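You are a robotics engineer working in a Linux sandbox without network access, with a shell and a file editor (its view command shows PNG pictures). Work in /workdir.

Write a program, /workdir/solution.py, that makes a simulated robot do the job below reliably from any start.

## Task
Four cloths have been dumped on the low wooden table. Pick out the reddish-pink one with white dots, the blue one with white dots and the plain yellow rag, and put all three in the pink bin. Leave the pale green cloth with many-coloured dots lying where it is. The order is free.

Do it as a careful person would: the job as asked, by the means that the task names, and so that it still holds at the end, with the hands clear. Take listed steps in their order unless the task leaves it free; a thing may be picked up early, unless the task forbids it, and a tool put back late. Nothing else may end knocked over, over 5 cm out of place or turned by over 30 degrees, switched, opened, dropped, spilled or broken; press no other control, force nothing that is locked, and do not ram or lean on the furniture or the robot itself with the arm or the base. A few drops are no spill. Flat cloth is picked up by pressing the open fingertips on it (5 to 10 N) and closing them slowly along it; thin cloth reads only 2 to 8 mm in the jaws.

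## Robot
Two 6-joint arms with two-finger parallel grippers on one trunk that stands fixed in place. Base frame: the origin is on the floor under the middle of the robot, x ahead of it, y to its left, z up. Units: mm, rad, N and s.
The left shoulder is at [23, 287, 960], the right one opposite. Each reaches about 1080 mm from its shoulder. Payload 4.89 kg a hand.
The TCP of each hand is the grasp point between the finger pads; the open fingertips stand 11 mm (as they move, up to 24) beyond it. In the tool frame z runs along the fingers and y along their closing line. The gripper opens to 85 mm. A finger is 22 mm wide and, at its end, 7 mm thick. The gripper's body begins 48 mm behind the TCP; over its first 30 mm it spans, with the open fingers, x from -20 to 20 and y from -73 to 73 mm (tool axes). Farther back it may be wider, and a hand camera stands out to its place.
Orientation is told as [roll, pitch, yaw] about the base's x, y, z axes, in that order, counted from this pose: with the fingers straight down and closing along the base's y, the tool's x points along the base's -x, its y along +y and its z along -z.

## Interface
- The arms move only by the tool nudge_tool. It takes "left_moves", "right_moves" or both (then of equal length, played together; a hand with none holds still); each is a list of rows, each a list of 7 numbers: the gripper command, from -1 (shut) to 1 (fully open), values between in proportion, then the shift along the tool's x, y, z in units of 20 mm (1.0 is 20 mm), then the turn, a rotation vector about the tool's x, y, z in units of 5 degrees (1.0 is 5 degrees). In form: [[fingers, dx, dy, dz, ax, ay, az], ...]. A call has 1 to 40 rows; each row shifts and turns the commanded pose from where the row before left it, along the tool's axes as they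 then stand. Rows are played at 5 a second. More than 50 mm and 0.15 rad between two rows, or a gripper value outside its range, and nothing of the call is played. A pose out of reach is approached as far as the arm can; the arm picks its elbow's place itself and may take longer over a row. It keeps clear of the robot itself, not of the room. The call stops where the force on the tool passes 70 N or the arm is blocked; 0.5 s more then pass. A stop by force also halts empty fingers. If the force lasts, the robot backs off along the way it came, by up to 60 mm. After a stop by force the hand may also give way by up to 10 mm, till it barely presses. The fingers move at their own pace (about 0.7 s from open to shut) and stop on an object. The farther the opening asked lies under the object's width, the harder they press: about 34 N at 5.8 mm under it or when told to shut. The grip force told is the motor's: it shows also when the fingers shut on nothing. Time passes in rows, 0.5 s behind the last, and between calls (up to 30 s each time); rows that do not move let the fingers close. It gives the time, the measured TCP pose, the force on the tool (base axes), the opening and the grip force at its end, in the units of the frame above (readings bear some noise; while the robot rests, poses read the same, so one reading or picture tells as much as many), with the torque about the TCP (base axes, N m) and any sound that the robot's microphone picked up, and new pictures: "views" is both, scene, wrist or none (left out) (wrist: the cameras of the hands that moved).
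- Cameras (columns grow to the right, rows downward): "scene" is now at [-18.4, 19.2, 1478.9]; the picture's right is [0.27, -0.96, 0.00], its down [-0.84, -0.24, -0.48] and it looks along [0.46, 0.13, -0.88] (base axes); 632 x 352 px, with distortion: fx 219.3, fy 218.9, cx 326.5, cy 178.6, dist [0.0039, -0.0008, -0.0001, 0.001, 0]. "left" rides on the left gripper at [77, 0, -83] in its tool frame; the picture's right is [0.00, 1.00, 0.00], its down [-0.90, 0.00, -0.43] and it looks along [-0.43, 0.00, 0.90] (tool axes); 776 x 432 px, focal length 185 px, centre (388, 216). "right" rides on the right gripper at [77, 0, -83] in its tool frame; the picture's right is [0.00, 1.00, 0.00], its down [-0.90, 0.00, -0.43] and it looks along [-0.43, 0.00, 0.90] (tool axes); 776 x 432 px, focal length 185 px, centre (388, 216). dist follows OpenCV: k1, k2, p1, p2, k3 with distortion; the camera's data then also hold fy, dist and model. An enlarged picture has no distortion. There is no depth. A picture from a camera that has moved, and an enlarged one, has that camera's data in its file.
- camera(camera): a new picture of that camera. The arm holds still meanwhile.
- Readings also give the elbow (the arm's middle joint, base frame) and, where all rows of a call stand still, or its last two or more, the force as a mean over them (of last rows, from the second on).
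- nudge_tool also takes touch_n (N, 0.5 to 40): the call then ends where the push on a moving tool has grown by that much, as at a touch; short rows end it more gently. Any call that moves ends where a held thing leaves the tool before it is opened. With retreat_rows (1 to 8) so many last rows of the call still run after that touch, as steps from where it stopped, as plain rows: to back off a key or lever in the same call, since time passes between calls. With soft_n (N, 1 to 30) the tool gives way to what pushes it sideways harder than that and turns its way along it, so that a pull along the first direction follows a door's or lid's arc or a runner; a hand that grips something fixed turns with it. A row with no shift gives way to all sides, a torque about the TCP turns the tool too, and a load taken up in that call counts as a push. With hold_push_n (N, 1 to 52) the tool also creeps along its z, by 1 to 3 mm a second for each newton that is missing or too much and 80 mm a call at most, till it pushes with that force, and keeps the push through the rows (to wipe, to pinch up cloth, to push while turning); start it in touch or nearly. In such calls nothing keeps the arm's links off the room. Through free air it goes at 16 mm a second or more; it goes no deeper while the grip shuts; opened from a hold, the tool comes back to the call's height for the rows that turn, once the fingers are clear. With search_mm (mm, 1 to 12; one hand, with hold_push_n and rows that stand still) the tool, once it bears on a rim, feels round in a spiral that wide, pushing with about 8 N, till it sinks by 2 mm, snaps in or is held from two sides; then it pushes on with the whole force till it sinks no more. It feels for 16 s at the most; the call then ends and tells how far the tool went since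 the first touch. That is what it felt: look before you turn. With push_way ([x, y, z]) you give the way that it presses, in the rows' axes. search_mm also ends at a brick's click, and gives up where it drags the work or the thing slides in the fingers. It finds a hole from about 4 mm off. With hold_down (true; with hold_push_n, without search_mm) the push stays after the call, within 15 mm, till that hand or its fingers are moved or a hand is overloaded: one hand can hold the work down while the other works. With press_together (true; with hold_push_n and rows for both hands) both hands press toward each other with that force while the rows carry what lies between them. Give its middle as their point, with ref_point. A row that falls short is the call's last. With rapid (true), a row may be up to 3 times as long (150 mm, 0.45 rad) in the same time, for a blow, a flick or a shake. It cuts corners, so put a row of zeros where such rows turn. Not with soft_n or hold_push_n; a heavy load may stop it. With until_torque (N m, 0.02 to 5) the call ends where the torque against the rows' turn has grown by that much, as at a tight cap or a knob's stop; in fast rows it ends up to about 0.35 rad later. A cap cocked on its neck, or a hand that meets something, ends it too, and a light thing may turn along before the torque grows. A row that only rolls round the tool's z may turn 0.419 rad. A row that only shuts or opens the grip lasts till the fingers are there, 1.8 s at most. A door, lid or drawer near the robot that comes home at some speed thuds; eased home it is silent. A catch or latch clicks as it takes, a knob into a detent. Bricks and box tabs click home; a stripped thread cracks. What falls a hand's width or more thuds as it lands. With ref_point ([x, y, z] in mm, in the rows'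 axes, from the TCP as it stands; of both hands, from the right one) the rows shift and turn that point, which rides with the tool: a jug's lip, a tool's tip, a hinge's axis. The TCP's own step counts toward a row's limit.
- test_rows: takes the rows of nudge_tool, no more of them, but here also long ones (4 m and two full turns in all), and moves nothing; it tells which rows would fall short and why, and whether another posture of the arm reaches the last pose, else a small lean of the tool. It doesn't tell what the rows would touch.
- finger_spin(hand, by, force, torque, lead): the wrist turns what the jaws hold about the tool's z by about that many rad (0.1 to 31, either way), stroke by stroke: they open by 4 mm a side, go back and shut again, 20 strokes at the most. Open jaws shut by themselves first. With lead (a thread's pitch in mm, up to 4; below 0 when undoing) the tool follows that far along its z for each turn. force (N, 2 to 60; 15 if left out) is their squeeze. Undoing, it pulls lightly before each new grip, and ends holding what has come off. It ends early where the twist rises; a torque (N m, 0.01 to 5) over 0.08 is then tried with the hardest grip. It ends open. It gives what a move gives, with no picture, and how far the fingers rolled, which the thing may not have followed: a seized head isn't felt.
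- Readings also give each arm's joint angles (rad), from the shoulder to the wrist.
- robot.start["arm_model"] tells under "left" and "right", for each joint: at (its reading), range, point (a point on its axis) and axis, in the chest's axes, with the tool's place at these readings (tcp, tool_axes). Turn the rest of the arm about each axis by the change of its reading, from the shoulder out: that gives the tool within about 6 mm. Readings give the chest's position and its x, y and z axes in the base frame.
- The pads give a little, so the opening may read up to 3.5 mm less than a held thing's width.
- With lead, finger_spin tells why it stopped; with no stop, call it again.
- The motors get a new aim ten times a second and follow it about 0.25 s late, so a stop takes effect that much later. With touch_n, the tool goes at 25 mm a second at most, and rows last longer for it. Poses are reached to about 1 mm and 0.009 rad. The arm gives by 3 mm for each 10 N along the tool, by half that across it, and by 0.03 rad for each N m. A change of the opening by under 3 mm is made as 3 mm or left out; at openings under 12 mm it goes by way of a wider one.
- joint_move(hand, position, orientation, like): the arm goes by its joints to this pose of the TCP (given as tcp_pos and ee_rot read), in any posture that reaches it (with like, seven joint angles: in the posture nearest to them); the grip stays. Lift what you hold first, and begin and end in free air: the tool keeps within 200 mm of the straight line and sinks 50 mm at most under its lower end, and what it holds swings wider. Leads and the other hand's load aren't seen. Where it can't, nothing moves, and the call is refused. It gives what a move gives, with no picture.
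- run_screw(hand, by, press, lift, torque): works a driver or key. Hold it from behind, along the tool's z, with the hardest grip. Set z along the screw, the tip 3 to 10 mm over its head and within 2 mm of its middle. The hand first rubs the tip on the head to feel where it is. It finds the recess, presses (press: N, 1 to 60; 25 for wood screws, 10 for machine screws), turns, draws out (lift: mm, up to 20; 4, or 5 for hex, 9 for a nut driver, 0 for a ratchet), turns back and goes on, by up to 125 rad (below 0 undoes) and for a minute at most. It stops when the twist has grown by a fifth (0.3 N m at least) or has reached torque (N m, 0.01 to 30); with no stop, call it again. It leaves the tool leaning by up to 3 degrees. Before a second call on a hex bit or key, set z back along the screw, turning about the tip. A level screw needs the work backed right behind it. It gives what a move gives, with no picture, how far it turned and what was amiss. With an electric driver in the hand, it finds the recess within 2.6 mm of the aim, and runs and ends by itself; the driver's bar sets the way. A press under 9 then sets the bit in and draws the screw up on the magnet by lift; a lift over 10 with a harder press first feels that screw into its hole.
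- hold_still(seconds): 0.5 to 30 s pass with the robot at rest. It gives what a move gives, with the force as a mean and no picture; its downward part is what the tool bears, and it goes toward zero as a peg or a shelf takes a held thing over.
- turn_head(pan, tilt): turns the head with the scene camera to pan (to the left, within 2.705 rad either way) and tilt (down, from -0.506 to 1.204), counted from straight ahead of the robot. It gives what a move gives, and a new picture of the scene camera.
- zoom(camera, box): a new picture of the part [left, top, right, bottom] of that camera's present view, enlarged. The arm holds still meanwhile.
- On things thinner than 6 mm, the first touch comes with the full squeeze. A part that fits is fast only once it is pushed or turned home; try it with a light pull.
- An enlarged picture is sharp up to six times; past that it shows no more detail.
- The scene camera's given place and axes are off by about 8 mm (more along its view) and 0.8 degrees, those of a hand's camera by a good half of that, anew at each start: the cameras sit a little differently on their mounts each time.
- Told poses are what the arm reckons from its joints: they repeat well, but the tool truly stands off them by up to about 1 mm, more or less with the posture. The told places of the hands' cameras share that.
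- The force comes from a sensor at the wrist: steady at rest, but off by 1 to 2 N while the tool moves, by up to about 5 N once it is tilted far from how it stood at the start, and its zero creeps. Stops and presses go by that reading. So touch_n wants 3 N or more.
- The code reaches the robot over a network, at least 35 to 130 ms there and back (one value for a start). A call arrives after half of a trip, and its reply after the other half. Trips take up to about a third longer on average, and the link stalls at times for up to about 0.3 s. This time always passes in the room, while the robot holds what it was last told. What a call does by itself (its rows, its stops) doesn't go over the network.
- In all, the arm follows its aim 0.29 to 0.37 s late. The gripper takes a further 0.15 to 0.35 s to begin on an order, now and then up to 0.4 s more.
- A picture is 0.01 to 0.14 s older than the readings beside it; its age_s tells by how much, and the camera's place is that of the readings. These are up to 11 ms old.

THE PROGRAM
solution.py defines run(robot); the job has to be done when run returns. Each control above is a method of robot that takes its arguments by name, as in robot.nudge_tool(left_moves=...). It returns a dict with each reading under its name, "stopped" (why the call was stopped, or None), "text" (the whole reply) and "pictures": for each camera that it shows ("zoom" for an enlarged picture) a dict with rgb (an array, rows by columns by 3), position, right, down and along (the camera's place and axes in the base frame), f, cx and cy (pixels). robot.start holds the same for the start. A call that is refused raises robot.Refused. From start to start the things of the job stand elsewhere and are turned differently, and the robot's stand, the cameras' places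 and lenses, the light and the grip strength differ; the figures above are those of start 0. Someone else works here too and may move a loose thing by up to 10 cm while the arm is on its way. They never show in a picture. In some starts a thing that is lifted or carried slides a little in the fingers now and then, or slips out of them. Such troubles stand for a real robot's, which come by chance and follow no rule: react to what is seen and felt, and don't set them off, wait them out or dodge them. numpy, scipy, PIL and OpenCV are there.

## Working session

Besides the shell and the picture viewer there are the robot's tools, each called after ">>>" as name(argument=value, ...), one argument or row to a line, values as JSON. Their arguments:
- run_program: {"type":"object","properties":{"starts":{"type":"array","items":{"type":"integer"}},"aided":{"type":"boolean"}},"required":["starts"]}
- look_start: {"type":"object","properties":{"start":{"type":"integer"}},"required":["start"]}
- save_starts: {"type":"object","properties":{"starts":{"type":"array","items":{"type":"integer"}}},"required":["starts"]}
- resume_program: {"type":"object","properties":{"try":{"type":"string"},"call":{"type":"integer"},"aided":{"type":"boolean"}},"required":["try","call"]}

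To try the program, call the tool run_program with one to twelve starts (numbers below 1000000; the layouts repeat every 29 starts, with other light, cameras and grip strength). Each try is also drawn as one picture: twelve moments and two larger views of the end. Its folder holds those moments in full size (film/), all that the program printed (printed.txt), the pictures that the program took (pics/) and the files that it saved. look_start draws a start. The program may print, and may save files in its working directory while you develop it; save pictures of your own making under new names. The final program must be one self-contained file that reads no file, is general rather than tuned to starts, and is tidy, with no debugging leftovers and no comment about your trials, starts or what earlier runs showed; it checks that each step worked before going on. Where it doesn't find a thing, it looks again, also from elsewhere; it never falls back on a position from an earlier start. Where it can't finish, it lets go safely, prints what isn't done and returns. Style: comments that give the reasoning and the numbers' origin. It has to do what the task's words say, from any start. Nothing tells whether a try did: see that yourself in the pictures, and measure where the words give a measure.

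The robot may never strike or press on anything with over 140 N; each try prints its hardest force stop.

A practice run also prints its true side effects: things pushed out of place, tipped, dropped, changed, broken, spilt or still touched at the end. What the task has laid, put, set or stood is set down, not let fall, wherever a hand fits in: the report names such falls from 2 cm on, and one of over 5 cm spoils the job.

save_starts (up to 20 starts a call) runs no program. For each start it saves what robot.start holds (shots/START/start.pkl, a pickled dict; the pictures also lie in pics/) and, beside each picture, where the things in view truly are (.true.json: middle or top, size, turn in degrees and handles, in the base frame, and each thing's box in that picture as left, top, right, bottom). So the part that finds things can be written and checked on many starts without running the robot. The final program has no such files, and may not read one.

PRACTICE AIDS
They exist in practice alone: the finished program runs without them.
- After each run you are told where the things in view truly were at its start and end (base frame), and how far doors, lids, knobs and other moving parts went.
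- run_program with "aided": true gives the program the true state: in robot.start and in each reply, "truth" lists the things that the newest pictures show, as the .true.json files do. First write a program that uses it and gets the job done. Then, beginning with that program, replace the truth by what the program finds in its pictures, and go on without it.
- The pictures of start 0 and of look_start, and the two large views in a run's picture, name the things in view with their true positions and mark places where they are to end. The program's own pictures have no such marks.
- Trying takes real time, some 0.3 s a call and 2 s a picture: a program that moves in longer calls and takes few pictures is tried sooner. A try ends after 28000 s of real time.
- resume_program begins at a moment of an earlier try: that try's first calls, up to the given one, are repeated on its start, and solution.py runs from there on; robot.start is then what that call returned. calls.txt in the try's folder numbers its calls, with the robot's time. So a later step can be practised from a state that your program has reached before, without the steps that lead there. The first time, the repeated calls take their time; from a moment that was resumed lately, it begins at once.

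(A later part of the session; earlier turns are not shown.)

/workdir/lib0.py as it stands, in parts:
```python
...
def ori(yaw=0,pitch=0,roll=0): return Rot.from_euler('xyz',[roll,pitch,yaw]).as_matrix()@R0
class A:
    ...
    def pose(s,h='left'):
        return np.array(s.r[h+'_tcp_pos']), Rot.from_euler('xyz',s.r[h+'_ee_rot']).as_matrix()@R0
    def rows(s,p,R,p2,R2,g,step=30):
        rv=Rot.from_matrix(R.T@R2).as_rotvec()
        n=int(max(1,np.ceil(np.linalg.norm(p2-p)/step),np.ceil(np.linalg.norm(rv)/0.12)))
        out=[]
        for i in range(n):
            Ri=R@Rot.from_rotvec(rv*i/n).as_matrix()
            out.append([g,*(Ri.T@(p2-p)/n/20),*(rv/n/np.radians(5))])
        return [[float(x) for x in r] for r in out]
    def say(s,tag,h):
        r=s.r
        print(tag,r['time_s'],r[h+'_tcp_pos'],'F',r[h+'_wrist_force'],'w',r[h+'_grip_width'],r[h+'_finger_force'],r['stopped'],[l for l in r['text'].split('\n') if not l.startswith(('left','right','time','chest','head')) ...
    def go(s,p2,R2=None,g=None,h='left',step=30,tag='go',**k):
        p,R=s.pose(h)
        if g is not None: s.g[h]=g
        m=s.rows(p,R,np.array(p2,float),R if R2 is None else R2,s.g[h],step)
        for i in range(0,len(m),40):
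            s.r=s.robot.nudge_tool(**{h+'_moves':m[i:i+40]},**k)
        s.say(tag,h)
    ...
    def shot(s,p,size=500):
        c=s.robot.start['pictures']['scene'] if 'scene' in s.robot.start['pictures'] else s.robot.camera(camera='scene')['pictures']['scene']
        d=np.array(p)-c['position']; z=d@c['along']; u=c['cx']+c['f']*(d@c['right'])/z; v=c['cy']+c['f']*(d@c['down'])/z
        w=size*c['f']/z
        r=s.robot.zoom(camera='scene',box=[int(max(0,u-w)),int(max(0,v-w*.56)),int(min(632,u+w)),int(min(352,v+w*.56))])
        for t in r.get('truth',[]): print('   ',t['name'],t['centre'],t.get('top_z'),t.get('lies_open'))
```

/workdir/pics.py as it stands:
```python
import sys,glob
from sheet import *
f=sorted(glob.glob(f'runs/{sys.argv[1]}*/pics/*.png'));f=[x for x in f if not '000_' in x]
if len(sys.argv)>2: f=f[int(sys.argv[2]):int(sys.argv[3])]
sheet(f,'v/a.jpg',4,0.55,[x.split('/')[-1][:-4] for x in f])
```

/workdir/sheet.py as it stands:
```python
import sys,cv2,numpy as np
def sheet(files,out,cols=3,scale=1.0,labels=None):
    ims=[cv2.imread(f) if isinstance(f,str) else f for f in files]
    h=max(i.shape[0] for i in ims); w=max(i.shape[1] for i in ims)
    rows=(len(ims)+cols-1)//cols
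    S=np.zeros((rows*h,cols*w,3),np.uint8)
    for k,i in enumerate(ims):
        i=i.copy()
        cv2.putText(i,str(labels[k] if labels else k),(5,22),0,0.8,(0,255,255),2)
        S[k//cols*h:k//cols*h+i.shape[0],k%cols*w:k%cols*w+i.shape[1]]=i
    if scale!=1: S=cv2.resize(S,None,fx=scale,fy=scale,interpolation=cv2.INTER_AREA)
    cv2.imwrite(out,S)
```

View /workdir/v/a.jpg

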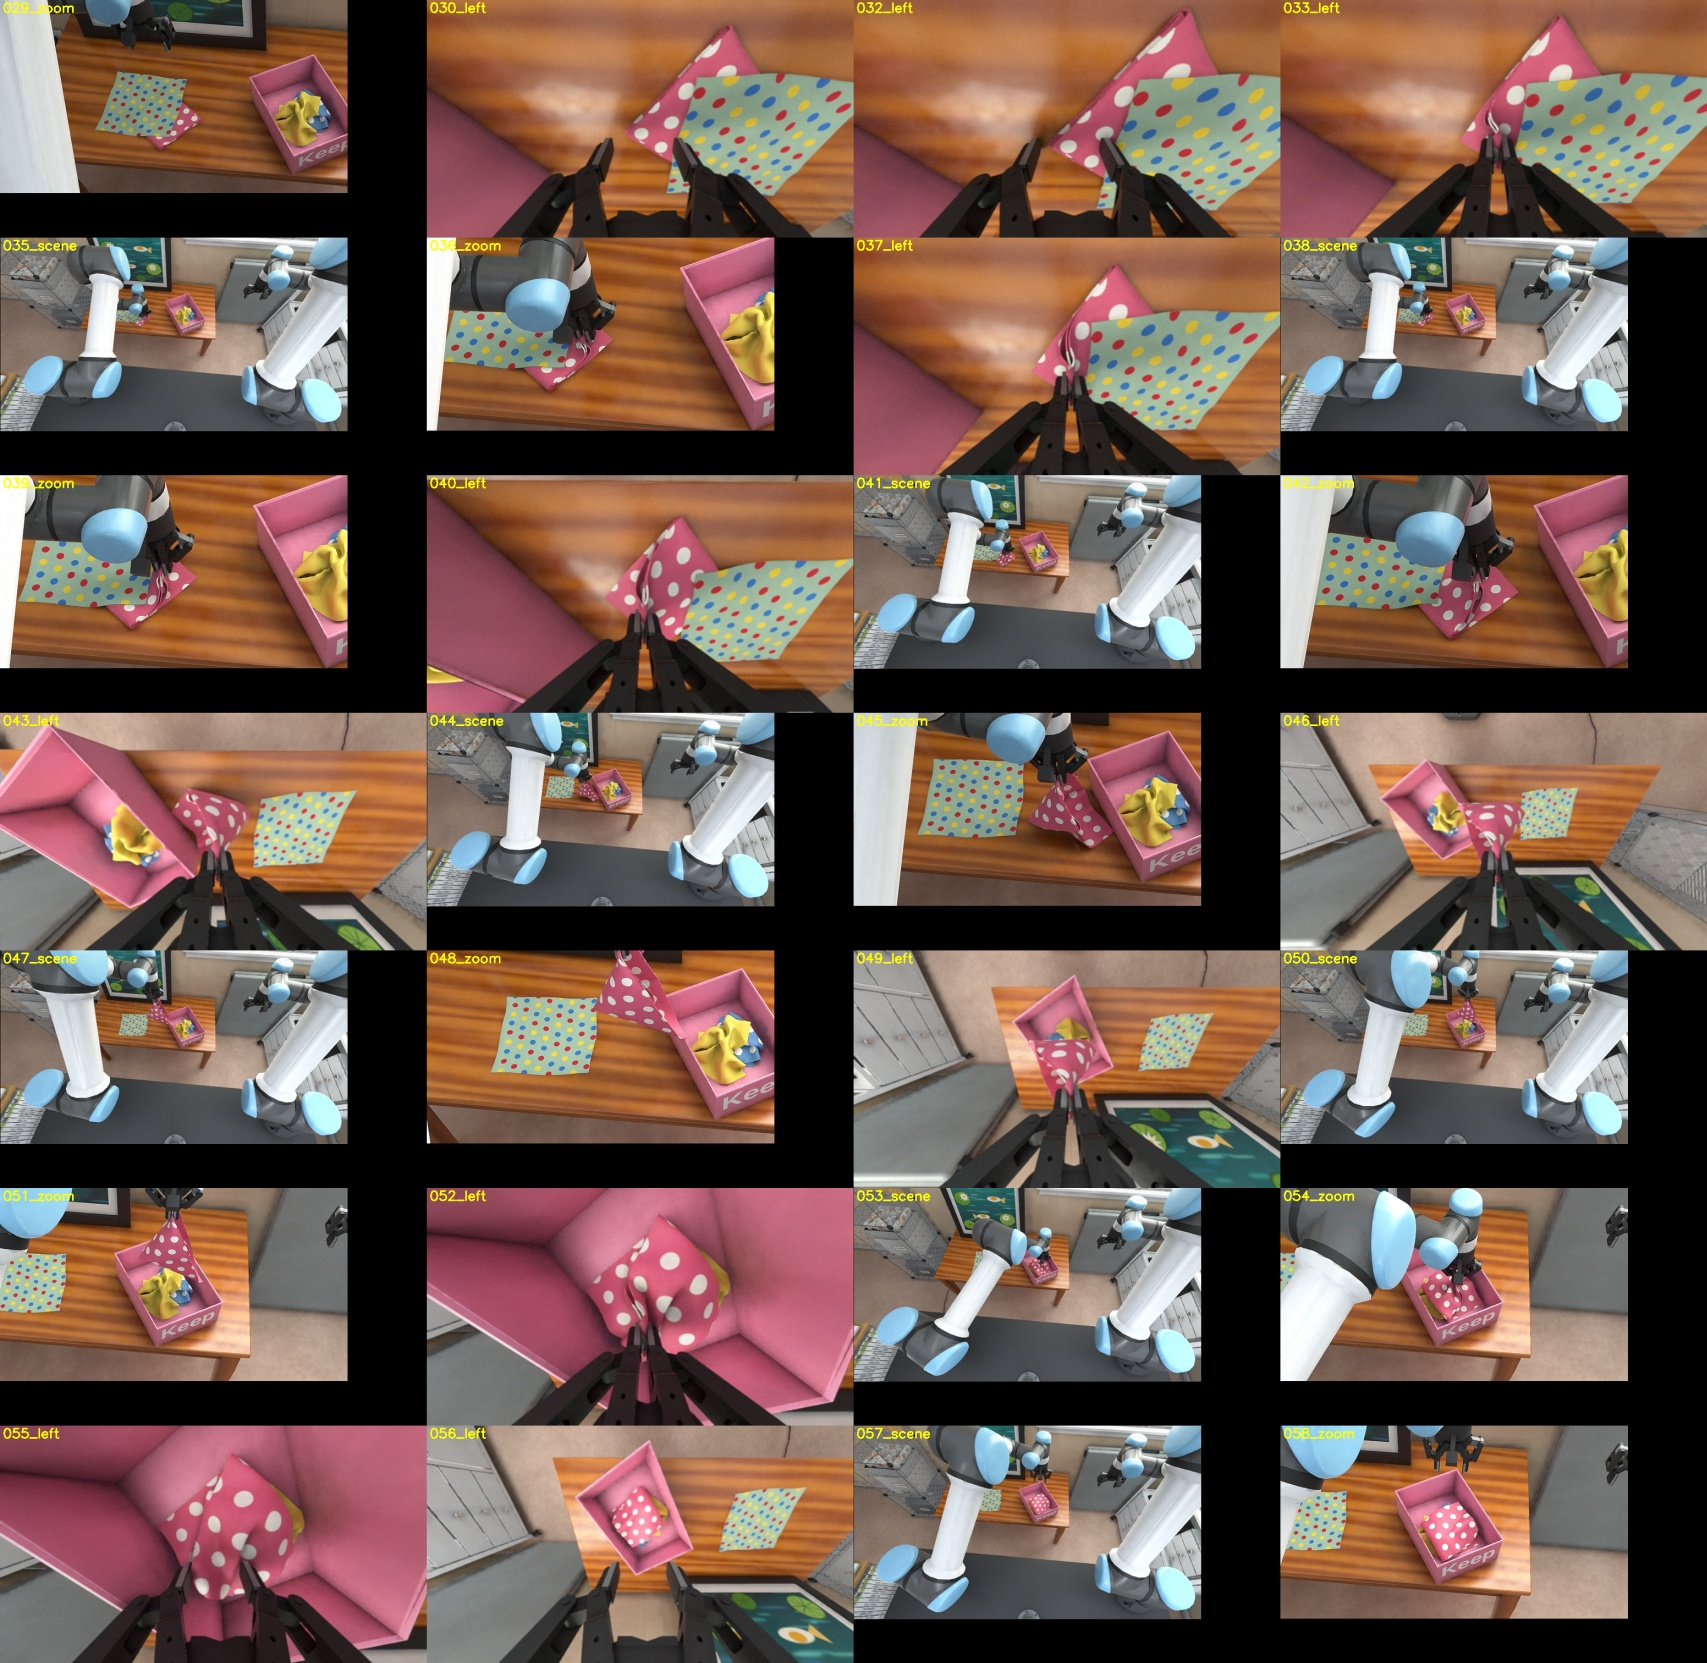

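```bash
cd /workdir; cat >> lib0.py <<'E'
def tr(a,names=('painting cloth',)):
    for t in a.r.get('truth',[]):
        if t['name'] in names: print('     ',t['name'],t['centre'],t.get('top_z'),t.get('lies_open'),t.get('own_corners'))
E
cat lib0.py > solution.py; cat >> solution.py <<'E'
def run(robot):
    a=A(robot)
    c=np.array([677,316,458]); b=np.array([696,2,505])
    a.go([c[0],c[1],490],ori(),g=0.6,views='wrist')
    a.go([c[0],c[1],455],step=5,touch_n=4)
    n=6
    m=[[float(x),0,31/n/20,0,0,0,0] for x in np.linspace(0.6,-1,n+1)[1:]]+[[-1,0,0,0,0,0,0]]
    a.g['left']=-1
    a.r=robot.nudge_tool(left_moves=m,hold_push_n=7,views='wrist'); a.say('pinch','left'); tr(a)
    p=a.pose()[0]
    for dz in (30,60,90,130,170,230):
        a.go(p+[0,0,dz],step=10,views='wrist'); tr(a)
    a.shot(c,300)
E
```

```text
(no output)
```

>>> resume_program(
  try="003_start1",
  call=22,
  aided=true,
)

```text
start 1: the program ran to its end; ended at 89 s after 11 calls; force stops 0; side effects: fabric is still touched; picture: runs/005_start1/film.png
truly, at the start (base frame, mm): cotton square middle [670.0, 400.0, 458.0], its own corners [[679.0, 292.0, 456.0], [684.0, 297.0, 458.0], [680.0, 299.0, 459.0], [675.0, 299.0, 462.0]], 27% lying open; keep bin middle [696.0, 2.0, 505.0], turned 120.0 degrees; cotton square middle [774.0, 360.0, 471.0], its own corners [[674.0, 460.0, 461.0], [674.0, 264.0, 456.0], [867.0, 340.0, 456.0], [842.0, 465.0, 456.0]], 42% lying open; cleaning rag middle [719.0, 402.0, 491.0], its own corners [[644.0, 476.0, 468.0], [668.0, 340.0, 460.0], [783.0, 340.0, 491.0], [783.0, 482.0, 457.0]], 46% lying open; painting cloth middle [718.0, 478.0, 458.0], its own corners [[833.0, 588.0, 456.0], [615.0, 593.0, 456.0], [608.0,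 374.0, 462.0], [825.0, 368.0, 456.0]], 100% lying open; framed picture middle [1031.0, 435.0, 872.0], turned -90.0 degrees
truly, at the end (base frame, mm): cotton square middle [674.0, 349.0, 629.0], its own corners [[681.0, 344.0, 680.0], [685.0, 347.0, 689.0], [682.0, 347.0, 691.0], [677.0, 346.0, 693.0]], 9% lying open; keep bin middle [696.0, 2.0, 505.0], turned 120.0 degrees; cotton square middle [721.0, -10.0, 474.0], its own corners [[664.0, -7.0, 462.0], [666.0, 17.0, 461.0], [667.0, -60.0, 459.0], [691.0, 60.0, 459.0]], 17% lying open; cleaning rag middle [693.0, 22.0, 493.0], its own corners [[692.0, 69.0, 460.0], [643.0, -44.0, 460.0], [750.0, -44.0, 516.0], [754.0, 75.0, 459.0]], 39% lying open; painting cloth middle [719.0, 473.0, 456.0], its own corners [[830.0, 587.0, 456.0], [612.0, 586.0, 456.0], [612.0, 366.0, 457.0], [829.0, 367.0, 456.0]], 100% lying open; framed picture middle [1031.0, 435.0, 872.0], turned -90.0 degrees
go 74.2 [677.2, 315.7, 489.5] F [-0.8, 0.6, -0.6] w 68.5 0.1 None []
go 76.0 [677.2, 315.9, 474.2] F [-1.2, -1.2, 2.8] w 68.5 0.6 stopped in row 6 (left hand): the force on the tool changed by as much as was asked; the commanded pose now lies on the row's line, as far along as the tool got ["stopped in row 6 (left hand): the force on the tool changed by as much as was asked; the commanded pose now lies on the row's line, as far along as the tool got"]
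pinch 79.0 [677.8, 347.9, 481.9] F [-0.9, 0.5, 12.0] w 5.3 31.0 None []
      painting cloth [719.0, 478.0, 458.0] 465.0 1.0 [[833.0, 589.0, 456.0], [615.0, 593.0, 456.0], [609.0, 374.0, 462.0], [825.0, 369.0, 456.0]]
go 80.4 [676.8, 347.3, 507.3] F [-0.2, -0.6, -1.3] w 4.7 30.8 None []
      painting cloth [718.0, 475.0, 458.0] 474.0 1.0 [[831.0, 587.0, 456.0], [613.0, 589.0, 456.0], [610.0, 371.0, 466.0], [825.0, 367.0, 456.0]]
go 82.0 [677.2, 348.4, 541.4] F [-0.3, 0.0, -1.3] w 4.7 30.6 None []
      painting cloth [719.0, 473.0, 460.0] 490.0 0.99 [[830.0, 587.0, 456.0], [612.0, 585.0, 456.0], [613.0, 371.0, 482.0], [827.0, 367.0, 461.0]]
go 83.6 [678.0, 347.6, 571.9] F [0.1, -0.4, -0.7] w 4.7 30.9 None []
      painting cloth [719.0, 473.0, 459.0] 491.0 0.98 [[830.0, 587.0, 456.0], [612.0, 585.0, 456.0], [615.0, 375.0, 489.0], [829.0, 367.0, 459.0]]
go 85.4 [677.8, 348.9, 612.0] F [-0.2, 0.2, -0.5] w 4.7 30.9 None []
      painting cloth [719.0, 473.0, 458.0] 488.0 0.99 [[830.0, 587.0, 456.0], [612.0, 585.0, 456.0], [615.0, 377.0, 488.0], [829.0, 367.0, 456.0]]
go 87.0 [677.7, 347.7, 651.9] F [0.8, -0.1, -0.2] w 4.7 30.8 None []
      painting cloth [719.0, 473.0, 456.0] 475.0 1.0 [[830.0, 587.0, 456.0], [612.0, 586.0, 456.0], [614.0, 371.0, 475.0], [829.0, 367.0, 456.0]]
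go 89.1 [678.0, 347.9, 712.0] F [0.3, -0.4, -1.2] w 4.7 30.9 None []
      painting cloth [719.0, 473.0, 456.0] 458.0 1.0 [[830.0, 587.0, 456.0], [612.0, 586.0, 456.0], [612.0, 366.0, 457.0], [829.0, 367.0, 456.0]]
    cotton square [674.0, 349.0, 629.0] 713.0 0.09
    keep bin [696.0, 2.0, 505.0] None None
    cotton square [721.0, -10.0, 474.0] 512.0 0.17
    cleaning rag [693.0, 22.0, 493.0] 541.0 0.39
    painting cloth [719.0, 473.0, 456.0] 458.0 1.0
    framed picture [1031.0, 435.0, 872.0] None None
```

```bash
cd /workdir; cut -c1-200 runs/005_start1/printed.txt; python3 pics.py 005
```

```text
go 74.2 [677.2, 315.7, 489.5] F [-0.8, 0.6, -0.6] w 68.5 0.1 None []
go 76.0 [677.2, 315.9, 474.2] F [-1.2, -1.2, 2.8] w 68.5 0.6 stopped in row 6 (left hand): the force on the tool changed by as much as was asked; the commanded pose now lies on the row's line, as far 
pinch 79.0 [677.8, 347.9, 481.9] F [-0.9, 0.5, 12.0] w 5.3 31.0 None []
      painting cloth [719.0, 478.0, 458.0] 465.0 1.0 [[833.0, 589.0, 456.0], [615.0, 593.0, 456.0], [609.0, 374.0, 462.0], [825.0, 369.0, 456.0]]
go 80.4 [676.8, 347.3, 507.3] F [-0.2, -0.6, -1.3] w 4.7 30.8 None []
      painting cloth [718.0, 475.0, 458.0] 474.0 1.0 [[831.0, 587.0, 456.0], [613.0, 589.0, 456.0], [610.0, 371.0, 466.0], [825.0, 367.0, 456.0]]
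go 82.0 [677.2, 348.4, 541.4] F [-0.3, 0.0, -1.3] w 4.7 30.6 None []
      painting cloth [719.0, 473.0, 460.0] 490.0 0.99 [[830.0, 587.0, 456.0], [612.0, 585.0, 456.0], [613.0, 371.0, 482.0], [827.0, 367.0, 461.0]]
go 83.6 [678.0, 347.6, 571.9] F [0.1, -0.4, -0.7] w 4.7 30.9 None []
      painting cloth [719.0, 473.0, 459.0] 491.0 0.98 [[830.0, 587.0, 456.0], [612.0, 585.0, 456.0], [615.0, 375.0, 489.0], [829.0, 367.0, 459.0]]
go 85.4 [677.8, 348.9, 612.0] F [-0.2, 0.2, -0.5] w 4.7 30.9 None []
      painting cloth [719.0, 473.0, 458.0] 488.0 0.99 [[830.0, 587.0, 456.0], [612.0, 585.0, 456.0], [615.0, 377.0, 488.0], [829.0, 367.0, 456.0]]
go 87.0 [677.7, 347.7, 651.9] F [0.8, -0.1, -0.2] w 4.7 30.8 None []
      painting cloth [719.0, 473.0, 456.0] 475.0 1.0 [[830.0, 587.0, 456.0], [612.0, 586.0, 456.0], [614.0, 371.0, 475.0], [829.0, 367.0, 456.0]]
go 89.1 [678.0, 347.9, 712.0] F [0.3, -0.4, -1.2] w 4.7 30.9 None []
      painting cloth [719.0, 473.0, 456.0] 458.0 1.0 [[830.0, 587.0, 456.0], [612.0, 586.0, 456.0], [612.0, 366.0, 457.0], [829.0, 367.0, 456.0]]
    cotton square [674.0, 349.0, 629.0] 713.0 0.09
    keep bin [696.0, 2.0, 505.0] None None
    cotton square [721.0, -10.0, 474.0] 512.0 0.17
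    cleaning rag [693.0, 22.0, 493.0] 541.0 0.39
    painting cloth [719.0, 473.0, 456.0] 458.0 1.0
    framed picture [1031.0, 435.0, 872.0] None None
```

View /workdir/v/a.jpg

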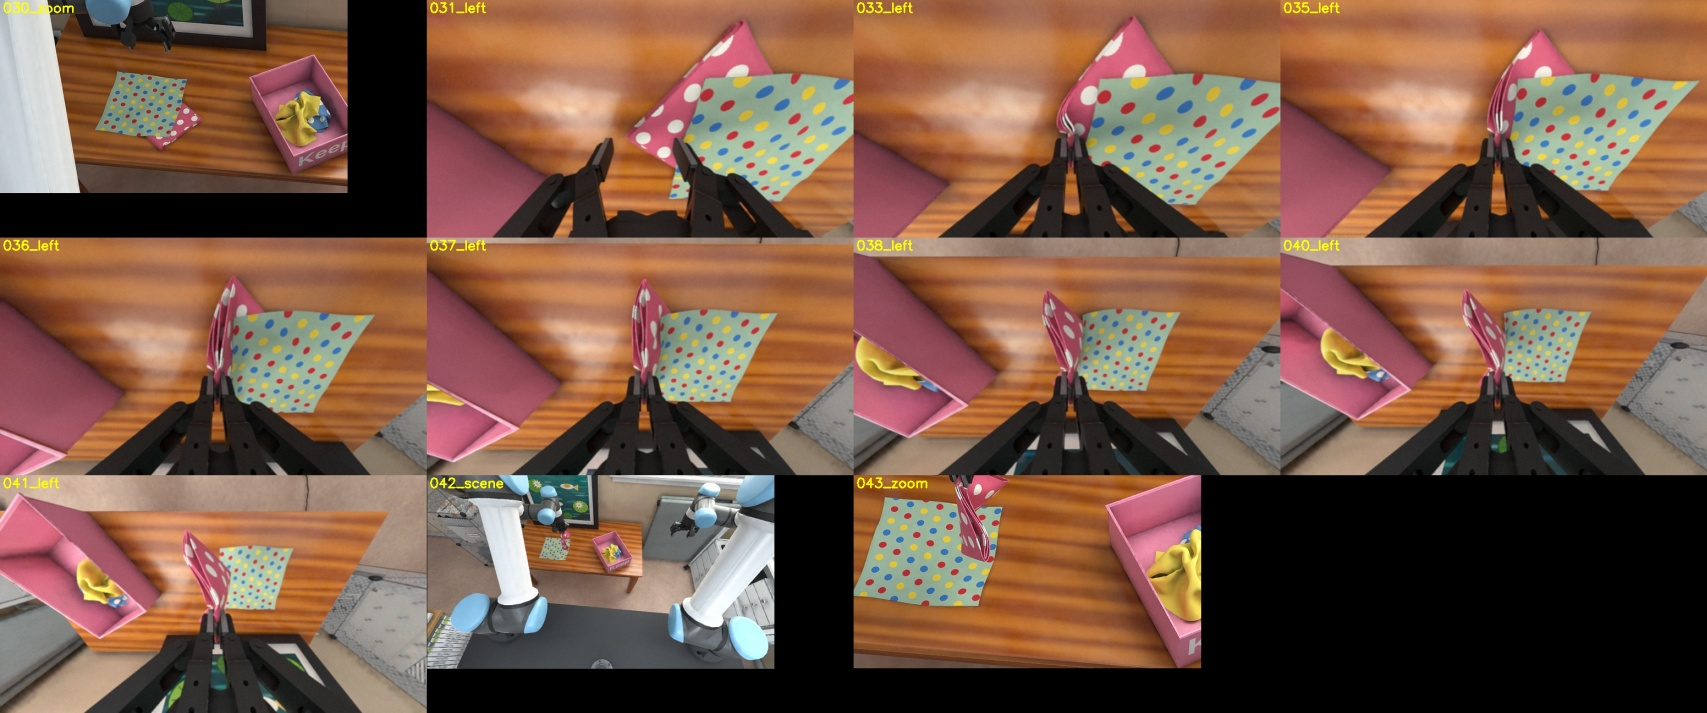

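```bash
cd /workdir; cat > col.py <<'E'
import pickle,json,numpy as np,cv2
def proj(c,P):
    d=np.asarray(P,float)-c['position']; z=d@c['along']
    return np.stack([c['cx']+c['f']*(d@c['right'])/z,c['cy']+c.get('fy',c['f'])*(d@c['down'])/z],-1)
S=np.full((900,1800,3),255,np.uint8)
for i in range(20):
    s=pickle.load(open(f'shots/{i}/start.pkl','rb'))
    T=json.load(open(f'shots/{i}/pics/000_scene.true.json'))['things']
    B=[t for t in T if t['name']=='keep bin'][0]; red=np.array(T[0]['centre']); o=red-[670,400,458]
    y=np.radians(B['yaw']); Rm=np.array([[np.cos(y),-np.sin(y)],[np.sin(y),np.cos(y)]])
    def dist(p):
        q=np.abs((np.array(p)+o[:2]-B['centre'][:2])@Rm)-[100,140]; return round(float(np.linalg.norm(np.maximum(q,0))))
    print(i,'gap red corner',dist([679,292]),'blue',dist([674,264]),dist([858,286]),'reach',round(np.hypot(B['centre'][0]-60,B['centre'][1]-420)),end=' ')
    for cam in ('left','scene'):
        c=s['pictures'][cam]; im=c['rgb']
        def px(poly):
            m=np.zeros(im.shape[:2],np.uint8); cv2.fillConvexPoly(m,cv2.convexHull(np.round(proj(c,poly)).astype(np.int32)),1); 
            p=im[m>0].astype(float); return p[p.max(1)>60]
        cor=np.array([[*(Rm@[a*85,b*125]+B['centre'][:2]),z] for a in(-1,1) for b in (-1,1) for z in (470,545)])
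        sets={'bin':(px(cor),(255,0,255)),'red':(px(o+[[585,392,462],[600,405,462],[600,370,462],[660,325,462],[665,312,462]]),(0,0,255)),
          'wood':(px(o+[[540,300,455],[540,600,455],[555,600,455],[555,300,455],]),(0,100,200)),
          'wood2':(px(o+[[560,620,455],[560,700,455],[900,700,455],[900,620,455],]),(0,100,200)),
          'green':(px(o+[[625,510,456],[625,580,456],[820,580,456],[820,510,456]]),(0,160,0)),
          'yel':(px(o+[[685,370,505],[685,430,505],[750,430,505],[750,370,505]]),(0,200,200)),
          'blue':(px(o+[[810,300,470],[810,430,470],[835,430,470],[835,300,470]]),(255,0,0)),
          'floor':(px(o+[[250,100,0],[250,500,0],[400,500,0],[400,100,0]]) if cam=='left' else np.zeros((0,3)),(120,120,120))}
        w=np.median(np.vstack([sets['wood'][0],sets['wood2'][0]]),0)
        print(cam,w,end=' ')
        for k,(p,colr) in sets.items():
            if not len(p): continue
            p=p[np.random.permutation(len(p))[:150]]
            hsv=cv2.cvtColor((p[None]/255).astype(np.float32),cv2.COLOR_RGB2HSV)[0]
            u=((hsv[:,0]+60)%360*5).astype(int); v=((1-hsv[:,1])*440).astype(int)+(450 if cam=='scene' else 0)
            for a,b in zip(u,v): cv2.circle(S,(int(a),int(b)),1,colr,-1)
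    print()
for h in range(0,360,10):
    x=(h+60)%360*5; cv2.line(S,(x,0),(x,900),(210,210,210)); cv2.putText(S,str(h),(x,12),0,0.4,(0,0,0))
for q in range(10):
    for o in (0,450): cv2.putText(S,str(round(1-q/10,1)),(0,q*44+o+4),0,0.4,(0,0,0))
cv2.imwrite('v/c.png',S[:,:1500])
E
python3 col.py
```

```text
0 gap red corner 232 blue 211 199 reach 877 left [185. 104.  48.] scene [166.   98.   48.5] 
1 gap red corner 160 blue 138 156 reach 761 left [188. 113.  53.] scene [154.  91.  42.] 
2 gap red corner 94 blue 70 46 reach 850 left [187. 121.  63.] scene [133.  78.  37.] 
3 gap red corner 69 blue 41 129 reach 817 left [174. 107.  53.] scene [151.  89.  41.] 
4 gap red corner 165 blue 138 156 reach 747 left [188. 118.  66.] scene [144.  84.  39.] 
5 gap red corner 311 blue 283 302 reach 883 left [207. 130.  72.] scene [159. 108.  70.] 
6 gap red corner 324 blue 295 336 reach 830 left [184. 108.  49.] scene [148.  87.  42.] 
7 gap red corner 203 blue 175 200 reach 749 left [225. 148.  70.] scene [227. 234. 235.] 
8 gap red corner 283 blue 262 216 reach 944 left [179. 109.  58.] scene [123.  74.  38.] 
9 gap red corner 233 blue 206 202 reach 888 left [145.  89.  41.] scene [153.  92.  44.] 
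10 gap red corner 217 blue 198 181 reach 842 left [160. 102.  55.] scene [147.  81.  36.] 
11 gap red corner 45 blue 38 7 reach 820 left [166.  90.  39.] scene [151.  86.  40.] 
12 gap red corner 67 blue 41 160 reach 681 left [197. 127.  70.] scene [151.  90.  42.] 
13 gap red corner 17 blue 0 30 reach 753 left [162. 104.  55.] scene [142.  81.  38.] 
14 gap red corner 163 blue 136 174 reach 635 left [158. 102.  63.] scene [133.  83.  43.] 
15 gap red corner 152 blue 124 239 reach 706 left [186. 117.  62.] scene [149.  90.  49.] 
16 gap red corner 259 blue 241 200 reach 897 left [149.  84.  35.] scene [119.  67.  29.] 
17 gap red corner 155 blue 130 195 reach 676 left [184. 121.  57.] scene [155.  85.  39.] 
18 gap red corner 375 blue 347 363 reach 916 left [142.  83.  44.] scene [153.  146.  137.5] 
19 gap red corner 185 blue 157 182 reach 759 left [174. 109.  52.] scene [145.  83.  40.] 
```

View /workdir/v/c.png

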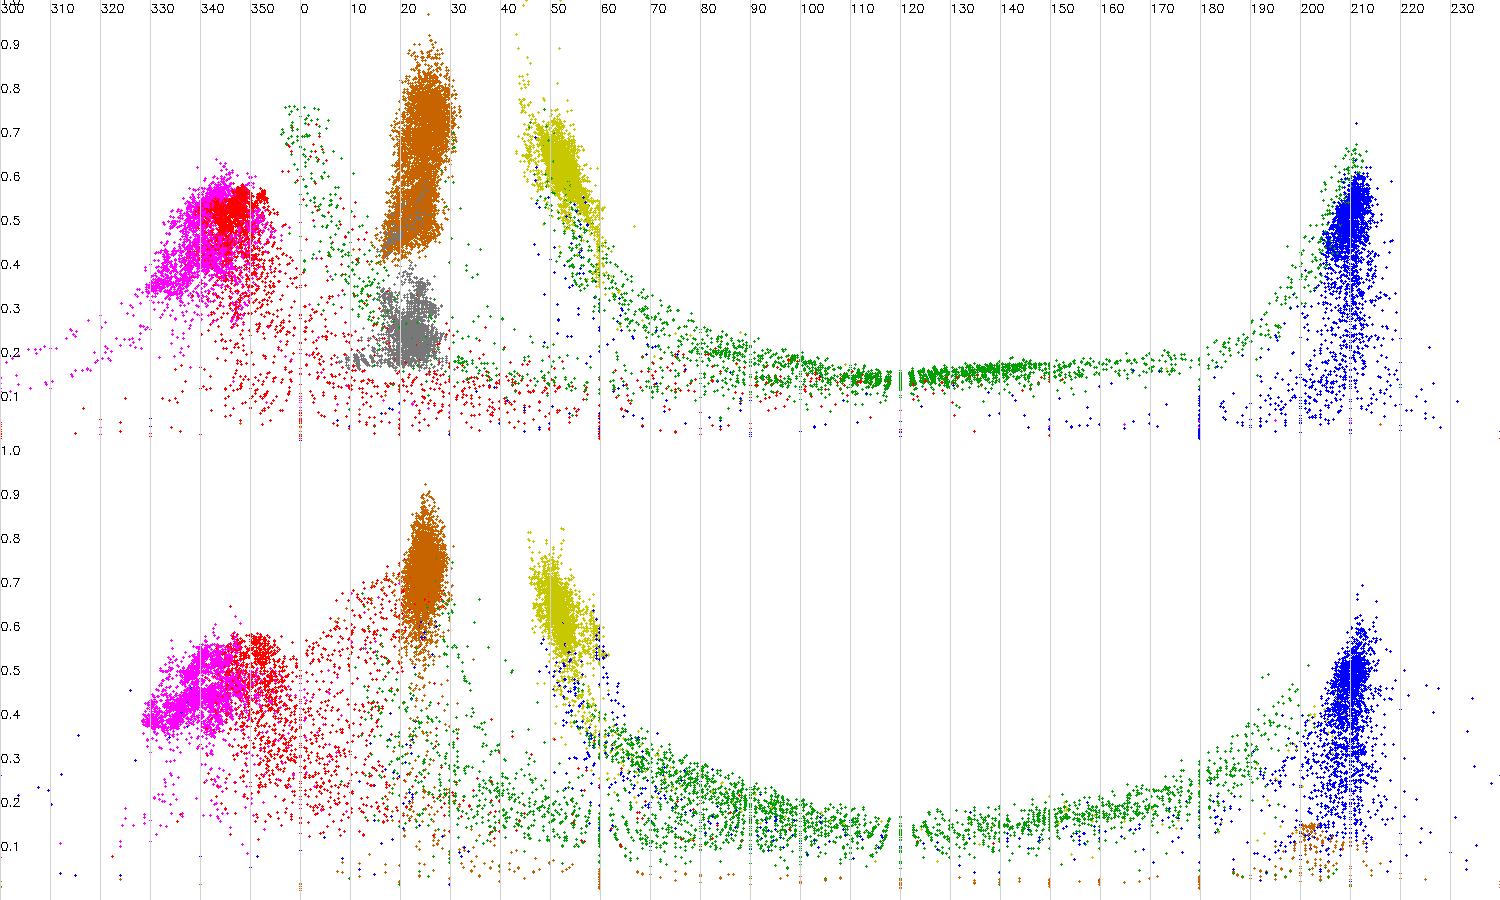

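```bash
cd /workdir; cat lib0.py > solution.py; cat >> solution.py <<'E'
def run(robot):
    a=A(robot)
    T=robot.start['truth']
    c=np.array([t for t in T if t['name']=='cleaning rag'][0]['centre'])
    B=[t for t in T if t['name']=='keep bin'][0]; b=np.array(B['centre'])
    p,R=a.pose('left'); q,Q=a.pose('right')
    m2=a.rows(q,Q,np.array([600,-480,850.]),ori(roll=0.5),1,40)
    m1=a.rows(p,R,p+[-70,70,20],ori(),1,40)
    n=max(len(m1),len(m2)); pad=lambda m:m+[[1,0,0,0,0,0,0]]*(n-len(m))
    a.r=robot.nudge_tool(left_moves=pad(m1),right_moves=pad(m2),views='both'); a.say('park','right')
    for d in ([30,-70],[30,70],[80,0],[0,0]):
        a.go([c[0]+d[0],c[1]+d[1],680],step=45,views='wrist')
    a.go([min(b[0]+50,780),b[1],790],step=45,views='wrist')
    p,R=a.pose()
    for tilt in (0,):
        r=robot.test_rows(left_moves=a.rows(p,R,np.array([950,-200,520.]),R,1)); print(r['text'])
E
```

```text
(no output)
```

>>> run_program(
  starts=[13,11,8,7],
  aided=true,
)

```text
start 13: the program ran to its end; ended at 13 s after 7 calls; force stops 0; side effects: none; picture: runs/006_start13/film.png
truly, at the start (base frame, mm): cotton square middle [670.0, 400.0, 458.0], its own corners [[679.0, 292.0, 456.0], [684.0, 297.0, 457.0], [680.0, 299.0, 459.0], [675.0, 299.0, 462.0]], 27% lying open; keep bin middle [769.0, 165.0, 505.0], turned -96.0 degrees; cotton square middle [774.0, 360.0, 471.0], its own corners [[674.0, 460.0, 461.0], [676.0, 278.0, 456.0], [867.0, 340.0, 456.0], [842.0, 465.0, 456.0]], 41% lying open; cleaning rag middle [719.0, 404.0, 490.0], its own corners [[646.0, 478.0, 464.0], [669.0, 340.0, 460.0], [780.0, 334.0, 487.0], [780.0, 483.0, 457.0]], 45% lying open; painting cloth middle [718.0, 478.0, 458.0], its own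 corners [[833.0, 588.0, 456.0], [615.0, 593.0, 456.0], [608.0, 374.0, 462.0], [825.0, 369.0, 456.0]], 100% lying open; framed picture middle [1031.0, 435.0, 872.0], turned -90.0 degrees
truly, at the end (base frame, mm): cotton square middle [670.0, 400.0, 458.0], its own corners [[679.0, 292.0, 456.0], [684.0, 297.0, 457.0], [680.0, 299.0, 459.0], [675.0, 299.0, 462.0]], 27% lying open; keep bin middle [769.0, 165.0, 505.0], turned -96.0 degrees; cotton square middle [774.0, 360.0, 471.0], its own corners [[674.0, 460.0, 461.0], [676.0, 278.0, 456.0], [867.0, 340.0, 456.0], [842.0, 465.0, 456.0]], 41% lying open; cleaning rag middle [719.0, 404.0, 490.0], its own corners [[646.0, 478.0, 464.0], [669.0, 340.0, 460.0], [780.0, 334.0, 487.0], [780.0, 483.0, 457.0]], 45% lying open; framed picture middle [1031.0, 435.0, 872.0], turned -90.0 degrees
park 2.6 [599.1, -479.8, 849.9] F [-0.9, 0.8, -0.1] w 85.2 0.1 None []
go 5.2 [748.8, 334.2, 680.1] F [-0.1, 0.6, 0.4] w 85.2 0.0 None []
go 6.7 [749.3, 474.4, 679.7] F [0.0, 0.2, 0.3] w 85.2 0.0 None []
go 8.8 [799.1, 405.4, 679.8] F [0.1, 0.0, 0.0] w 85.2 0.1 None []
go 10.9 [719.0, 402.0, 680.4] F [-0.1, 0.1, 0.2] w 85.2 0.0 None []
go 13.0 [780.1, 164.9, 790.4] F [-0.3, 0.4, 0.0] w 85.2 0.1 None []
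left hand would fall short: row 10, 11, 12, 13, 14, 15, 16, 17 (row 10: joint 3 at its end (1 is at the shoulder); short by 30.0 mm and 0.0 rad; no clear posture reaches the last pose from here)

start 11: the program ran to its end; ended at 11 s after 7 calls; force stops 0; side effects: none; picture: runs/006_start11/film.png
truly, at the start (base frame, mm): cotton square middle [670.0, 400.0, 458.0], its own corners [[679.0, 292.0, 456.0], [684.0, 297.0, 458.0], [680.0, 299.0, 459.0], [675.0, 299.0, 461.0]], 27% lying open; keep bin middle [828.0, 134.0, 505.0], turned -173.0 degrees; cotton square middle [774.0, 360.0, 471.0], its own corners [[674.0, 460.0, 461.0], [674.0, 264.0, 456.0], [861.0, 340.0, 456.0], [842.0, 465.0, 456.0]], 41% lying open; cleaning rag middle [720.0, 404.0, 490.0], its own corners [[641.0, 472.0, 465.0], [669.0, 341.0, 460.0], [781.0, 339.0, 489.0], [783.0, 481.0, 457.0]], 44% lying open
truly, at the end (base frame, mm): cotton square middle [670.0, 400.0, 458.0], its own corners [[679.0, 292.0, 456.0], [684.0, 297.0, 458.0], [680.0, 299.0, 459.0], [675.0, 299.0, 461.0]], 27% lying open; keep bin middle [828.0, 134.0, 505.0], turned -173.0 degrees; cotton square middle [774.0, 360.0, 471.0], its own corners [[674.0, 460.0, 461.0], [674.0, 264.0, 456.0], [861.0, 340.0, 456.0], [842.0, 465.0, 456.0]], 41% lying open; cleaning rag middle [720.0, 404.0, 490.0], its own corners [[641.0, 472.0, 465.0], [669.0, 341.0, 460.0], [781.0, 339.0, 489.0], [783.0, 481.0, 457.0]], 44% lying open; framed picture middle [1031.0, 435.0, 872.0], turned -90.0 degrees
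park 2.5 [599.8, -479.9, 849.2] F [1.5, -2.1, -1.4] w 85.3 0.1 None []
go 4.9 [750.4, 334.3, 680.0] F [-0.3, 0.0, -0.1] w 85.3 0.1 None []
go 6.4 [749.4, 473.9, 679.9] F [-0.2, -0.1, 0.2] w 85.3 0.0 None []
go 7.6 [800.4, 403.1, 679.9] F [-0.2, 0.0, 0.0] w 85.3 0.0 None []
go 8.8 [720.1, 404.2, 680.8] F [0.0, 0.0, 0.0] w 85.3 0.1 None []
go 10.9 [780.5, 133.8, 789.6] F [-0.2, 0.4, -0.1] w 85.3 0.1 None []
left hand would fall short: row 9, 10, 11, 12, 13, 14, 15, 16 (row 9: joint 3 at its end (1 is at the shoulder); short by 26.0 mm and 0.0 rad; no clear posture reaches the last pose from here)

start 8: the program ran to its end; ended at 13 s after 7 calls; force stops 0; side effects: none; picture: runs/006_start8/film.png
truly, at the start (base frame, mm): cotton square middle [670.0, 400.0, 458.0], its own corners [[679.0, 292.0, 456.0], [684.0, 297.0, 458.0], [680.0, 299.0, 459.0], [675.0, 299.0, 462.0]], 27% lying open; keep bin middle [846.0, -102.0, 505.0], turned -148.0 degrees; cotton square middle [774.0, 360.0, 471.0], its own corners [[673.0, 461.0, 461.0], [674.0, 264.0, 456.0], [867.0, 341.0, 456.0], [842.0, 465.0, 456.0]], 42% lying open; cleaning rag middle [719.0, 402.0, 491.0], its own corners [[644.0, 476.0, 468.0], [668.0, 341.0, 460.0], [783.0, 340.0, 491.0], [783.0, 482.0, 457.0]], 46% lying open; framed picture middle [1031.0, 435.0, 872.0], turned -90.0 degrees
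truly, at the end (base frame, mm): cotton square middle [670.0, 400.0, 458.0], its own corners [[679.0, 292.0, 456.0], [684.0, 297.0, 458.0], [680.0, 299.0, 459.0], [675.0, 299.0, 462.0]], 27% lying open; keep bin middle [846.0, -102.0, 505.0], turned -148.0 degrees; cotton square middle [774.0, 360.0, 471.0], its own corners [[673.0, 461.0, 461.0], [674.0, 264.0, 456.0], [867.0, 341.0, 456.0], [842.0, 465.0, 456.0]], 42% lying open; cleaning rag middle [719.0, 402.0, 491.0], its own corners [[644.0, 476.0, 468.0], [668.0, 341.0, 460.0], [783.0, 340.0, 491.0], [783.0, 482.0, 457.0]], 46% lying open
park 1.8 [600.2, -479.9, 850.2] F [-1.9, 0.9, 0.2] w 85.1 0.1 None []
go 3.7 [749.2, 332.5, 680.3] F [-0.3, 0.4, -1.0] w 85.1 0.0 None []
go 5.3 [749.0, 471.9, 680.5] F [-0.4, 0.0, -0.5] w 85.1 0.1 None []
go 7.4 [798.3, 403.1, 680.5] F [-0.2, 0.3, -0.7] w 85.1 0.0 None []
go 9.5 [720.2, 400.5, 680.1] F [-0.6, 0.6, 0.0] w 85.1 0.2 None []
go 12.6 [780.4, -101.9, 790.3] F [-0.3, 0.2, -0.1] w 85.1 0.1 None []
left hand would fall short: row 3, 4, 5, 6, 7, 8, 9, 10, 11, 12 (row 3: joint 3 at its end (1 is at the shoulder); short by 17.0 mm and 0.0 rad; no clear posture reaches the last pose from here)

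start 7: the program ran to its end; ended at 11 s after 7 calls; force stops 0; side effects: none; picture: runs/006_start7/film.png
truly, at the start (base frame, mm): cotton square middle [670.0, 400.0, 458.0], its own corners [[679.0, 292.0, 456.0], [684.0, 297.0, 458.0], [680.0, 299.0, 459.0], [675.0, 299.0, 462.0]], 27% lying open; keep bin middle [673.0, -11.0, 505.0], turned 91.0 degrees; cotton square middle [774.0, 360.0, 471.0], its own corners [[674.0, 460.0, 461.0], [674.0, 264.0, 456.0], [867.0, 340.0, 456.0], [842.0, 465.0, 456.0]], 42% lying open; cleaning rag middle [719.0, 402.0, 491.0], its own corners [[644.0, 476.0, 468.0], [668.0, 340.0, 460.0], [783.0, 340.0, 491.0], [783.0, 482.0, 457.0]], 46% lying open; painting cloth middle [718.0, 478.0, 458.0], its own corners [[833.0, 588.0, 456.0], [615.0, 593.0, 456.0], [608.0, 374.0, 462.0], [825.0, 368.0, 456.0]], 100% lying open
truly, at the end (base frame, mm): cotton square middle [670.0, 400.0, 458.0], its own corners [[679.0, 292.0, 456.0], [684.0, 297.0, 458.0], [680.0, 299.0, 459.0], [675.0, 299.0, 462.0]], 27% lying open; keep bin middle [673.0, -11.0, 505.0], turned 91.0 degrees; cotton square middle [774.0, 360.0, 471.0], its own corners [[674.0, 460.0, 461.0], [674.0, 264.0, 456.0], [867.0, 340.0, 456.0], [842.0, 465.0, 456.0]], 42% lying open; cleaning rag middle [719.0, 402.0, 491.0], its own corners [[644.0, 476.0, 468.0], [668.0, 340.0, 460.0], [783.0, 340.0, 491.0], [783.0, 482.0, 457.0]], 46% lying open
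park 2.0 [600.6, -480.3, 850.4] F [-0.1, 0.5, 1.2] w 85.1 0.2 None []
go 3.8 [749.2, 333.3, 680.0] F [0.3, -0.4, -0.3] w 85.1 0.0 None []
go 5.3 [749.1, 471.9, 680.1] F [-0.1, -0.4, -0.1] w 85.1 0.0 None []
go 6.8 [799.0, 401.3, 679.8] F [-0.2, 0.5, -0.2] w 85.1 0.1 None []
go 8.0 [719.5, 402.6, 680.1] F [0.4, -0.1, -0.2] w 85.1 0.0 None []
go 10.8 [722.5, -11.7, 788.9] F [0.1, 0.5, -0.3] w 85.1 0.1 None []
left hand would fall short: row 7, 8, 9, 10, 11, 12, 13, 14 (row 7: joint 3 at its end (1 is at the shoulder); short by 17.0 mm and 0.0 rad; no clear posture reaches the last pose from here)
```

```bash
cd /workdir; ls runs; cut -c1-600 runs/008*/printed.txt; python3 -c "
from sheet import *
import glob
f=[]
for r in ('006','008'): f+=[x for x in sorted(glob.glob(f'runs/{r}*/pics/*.png')) if not '000_' in x]
sheet(f,'v/a.jpg',4,0.6,[x.split('/')[-1][:-4] for x in f])"
```

```text
002_start1
003_start1
004_start1
005_start1
006_start11
006_start13
006_start7
006_start8cut: 'runs/008*/printed.txt': No such file or directory
```

View /workdir/v/a.jpg

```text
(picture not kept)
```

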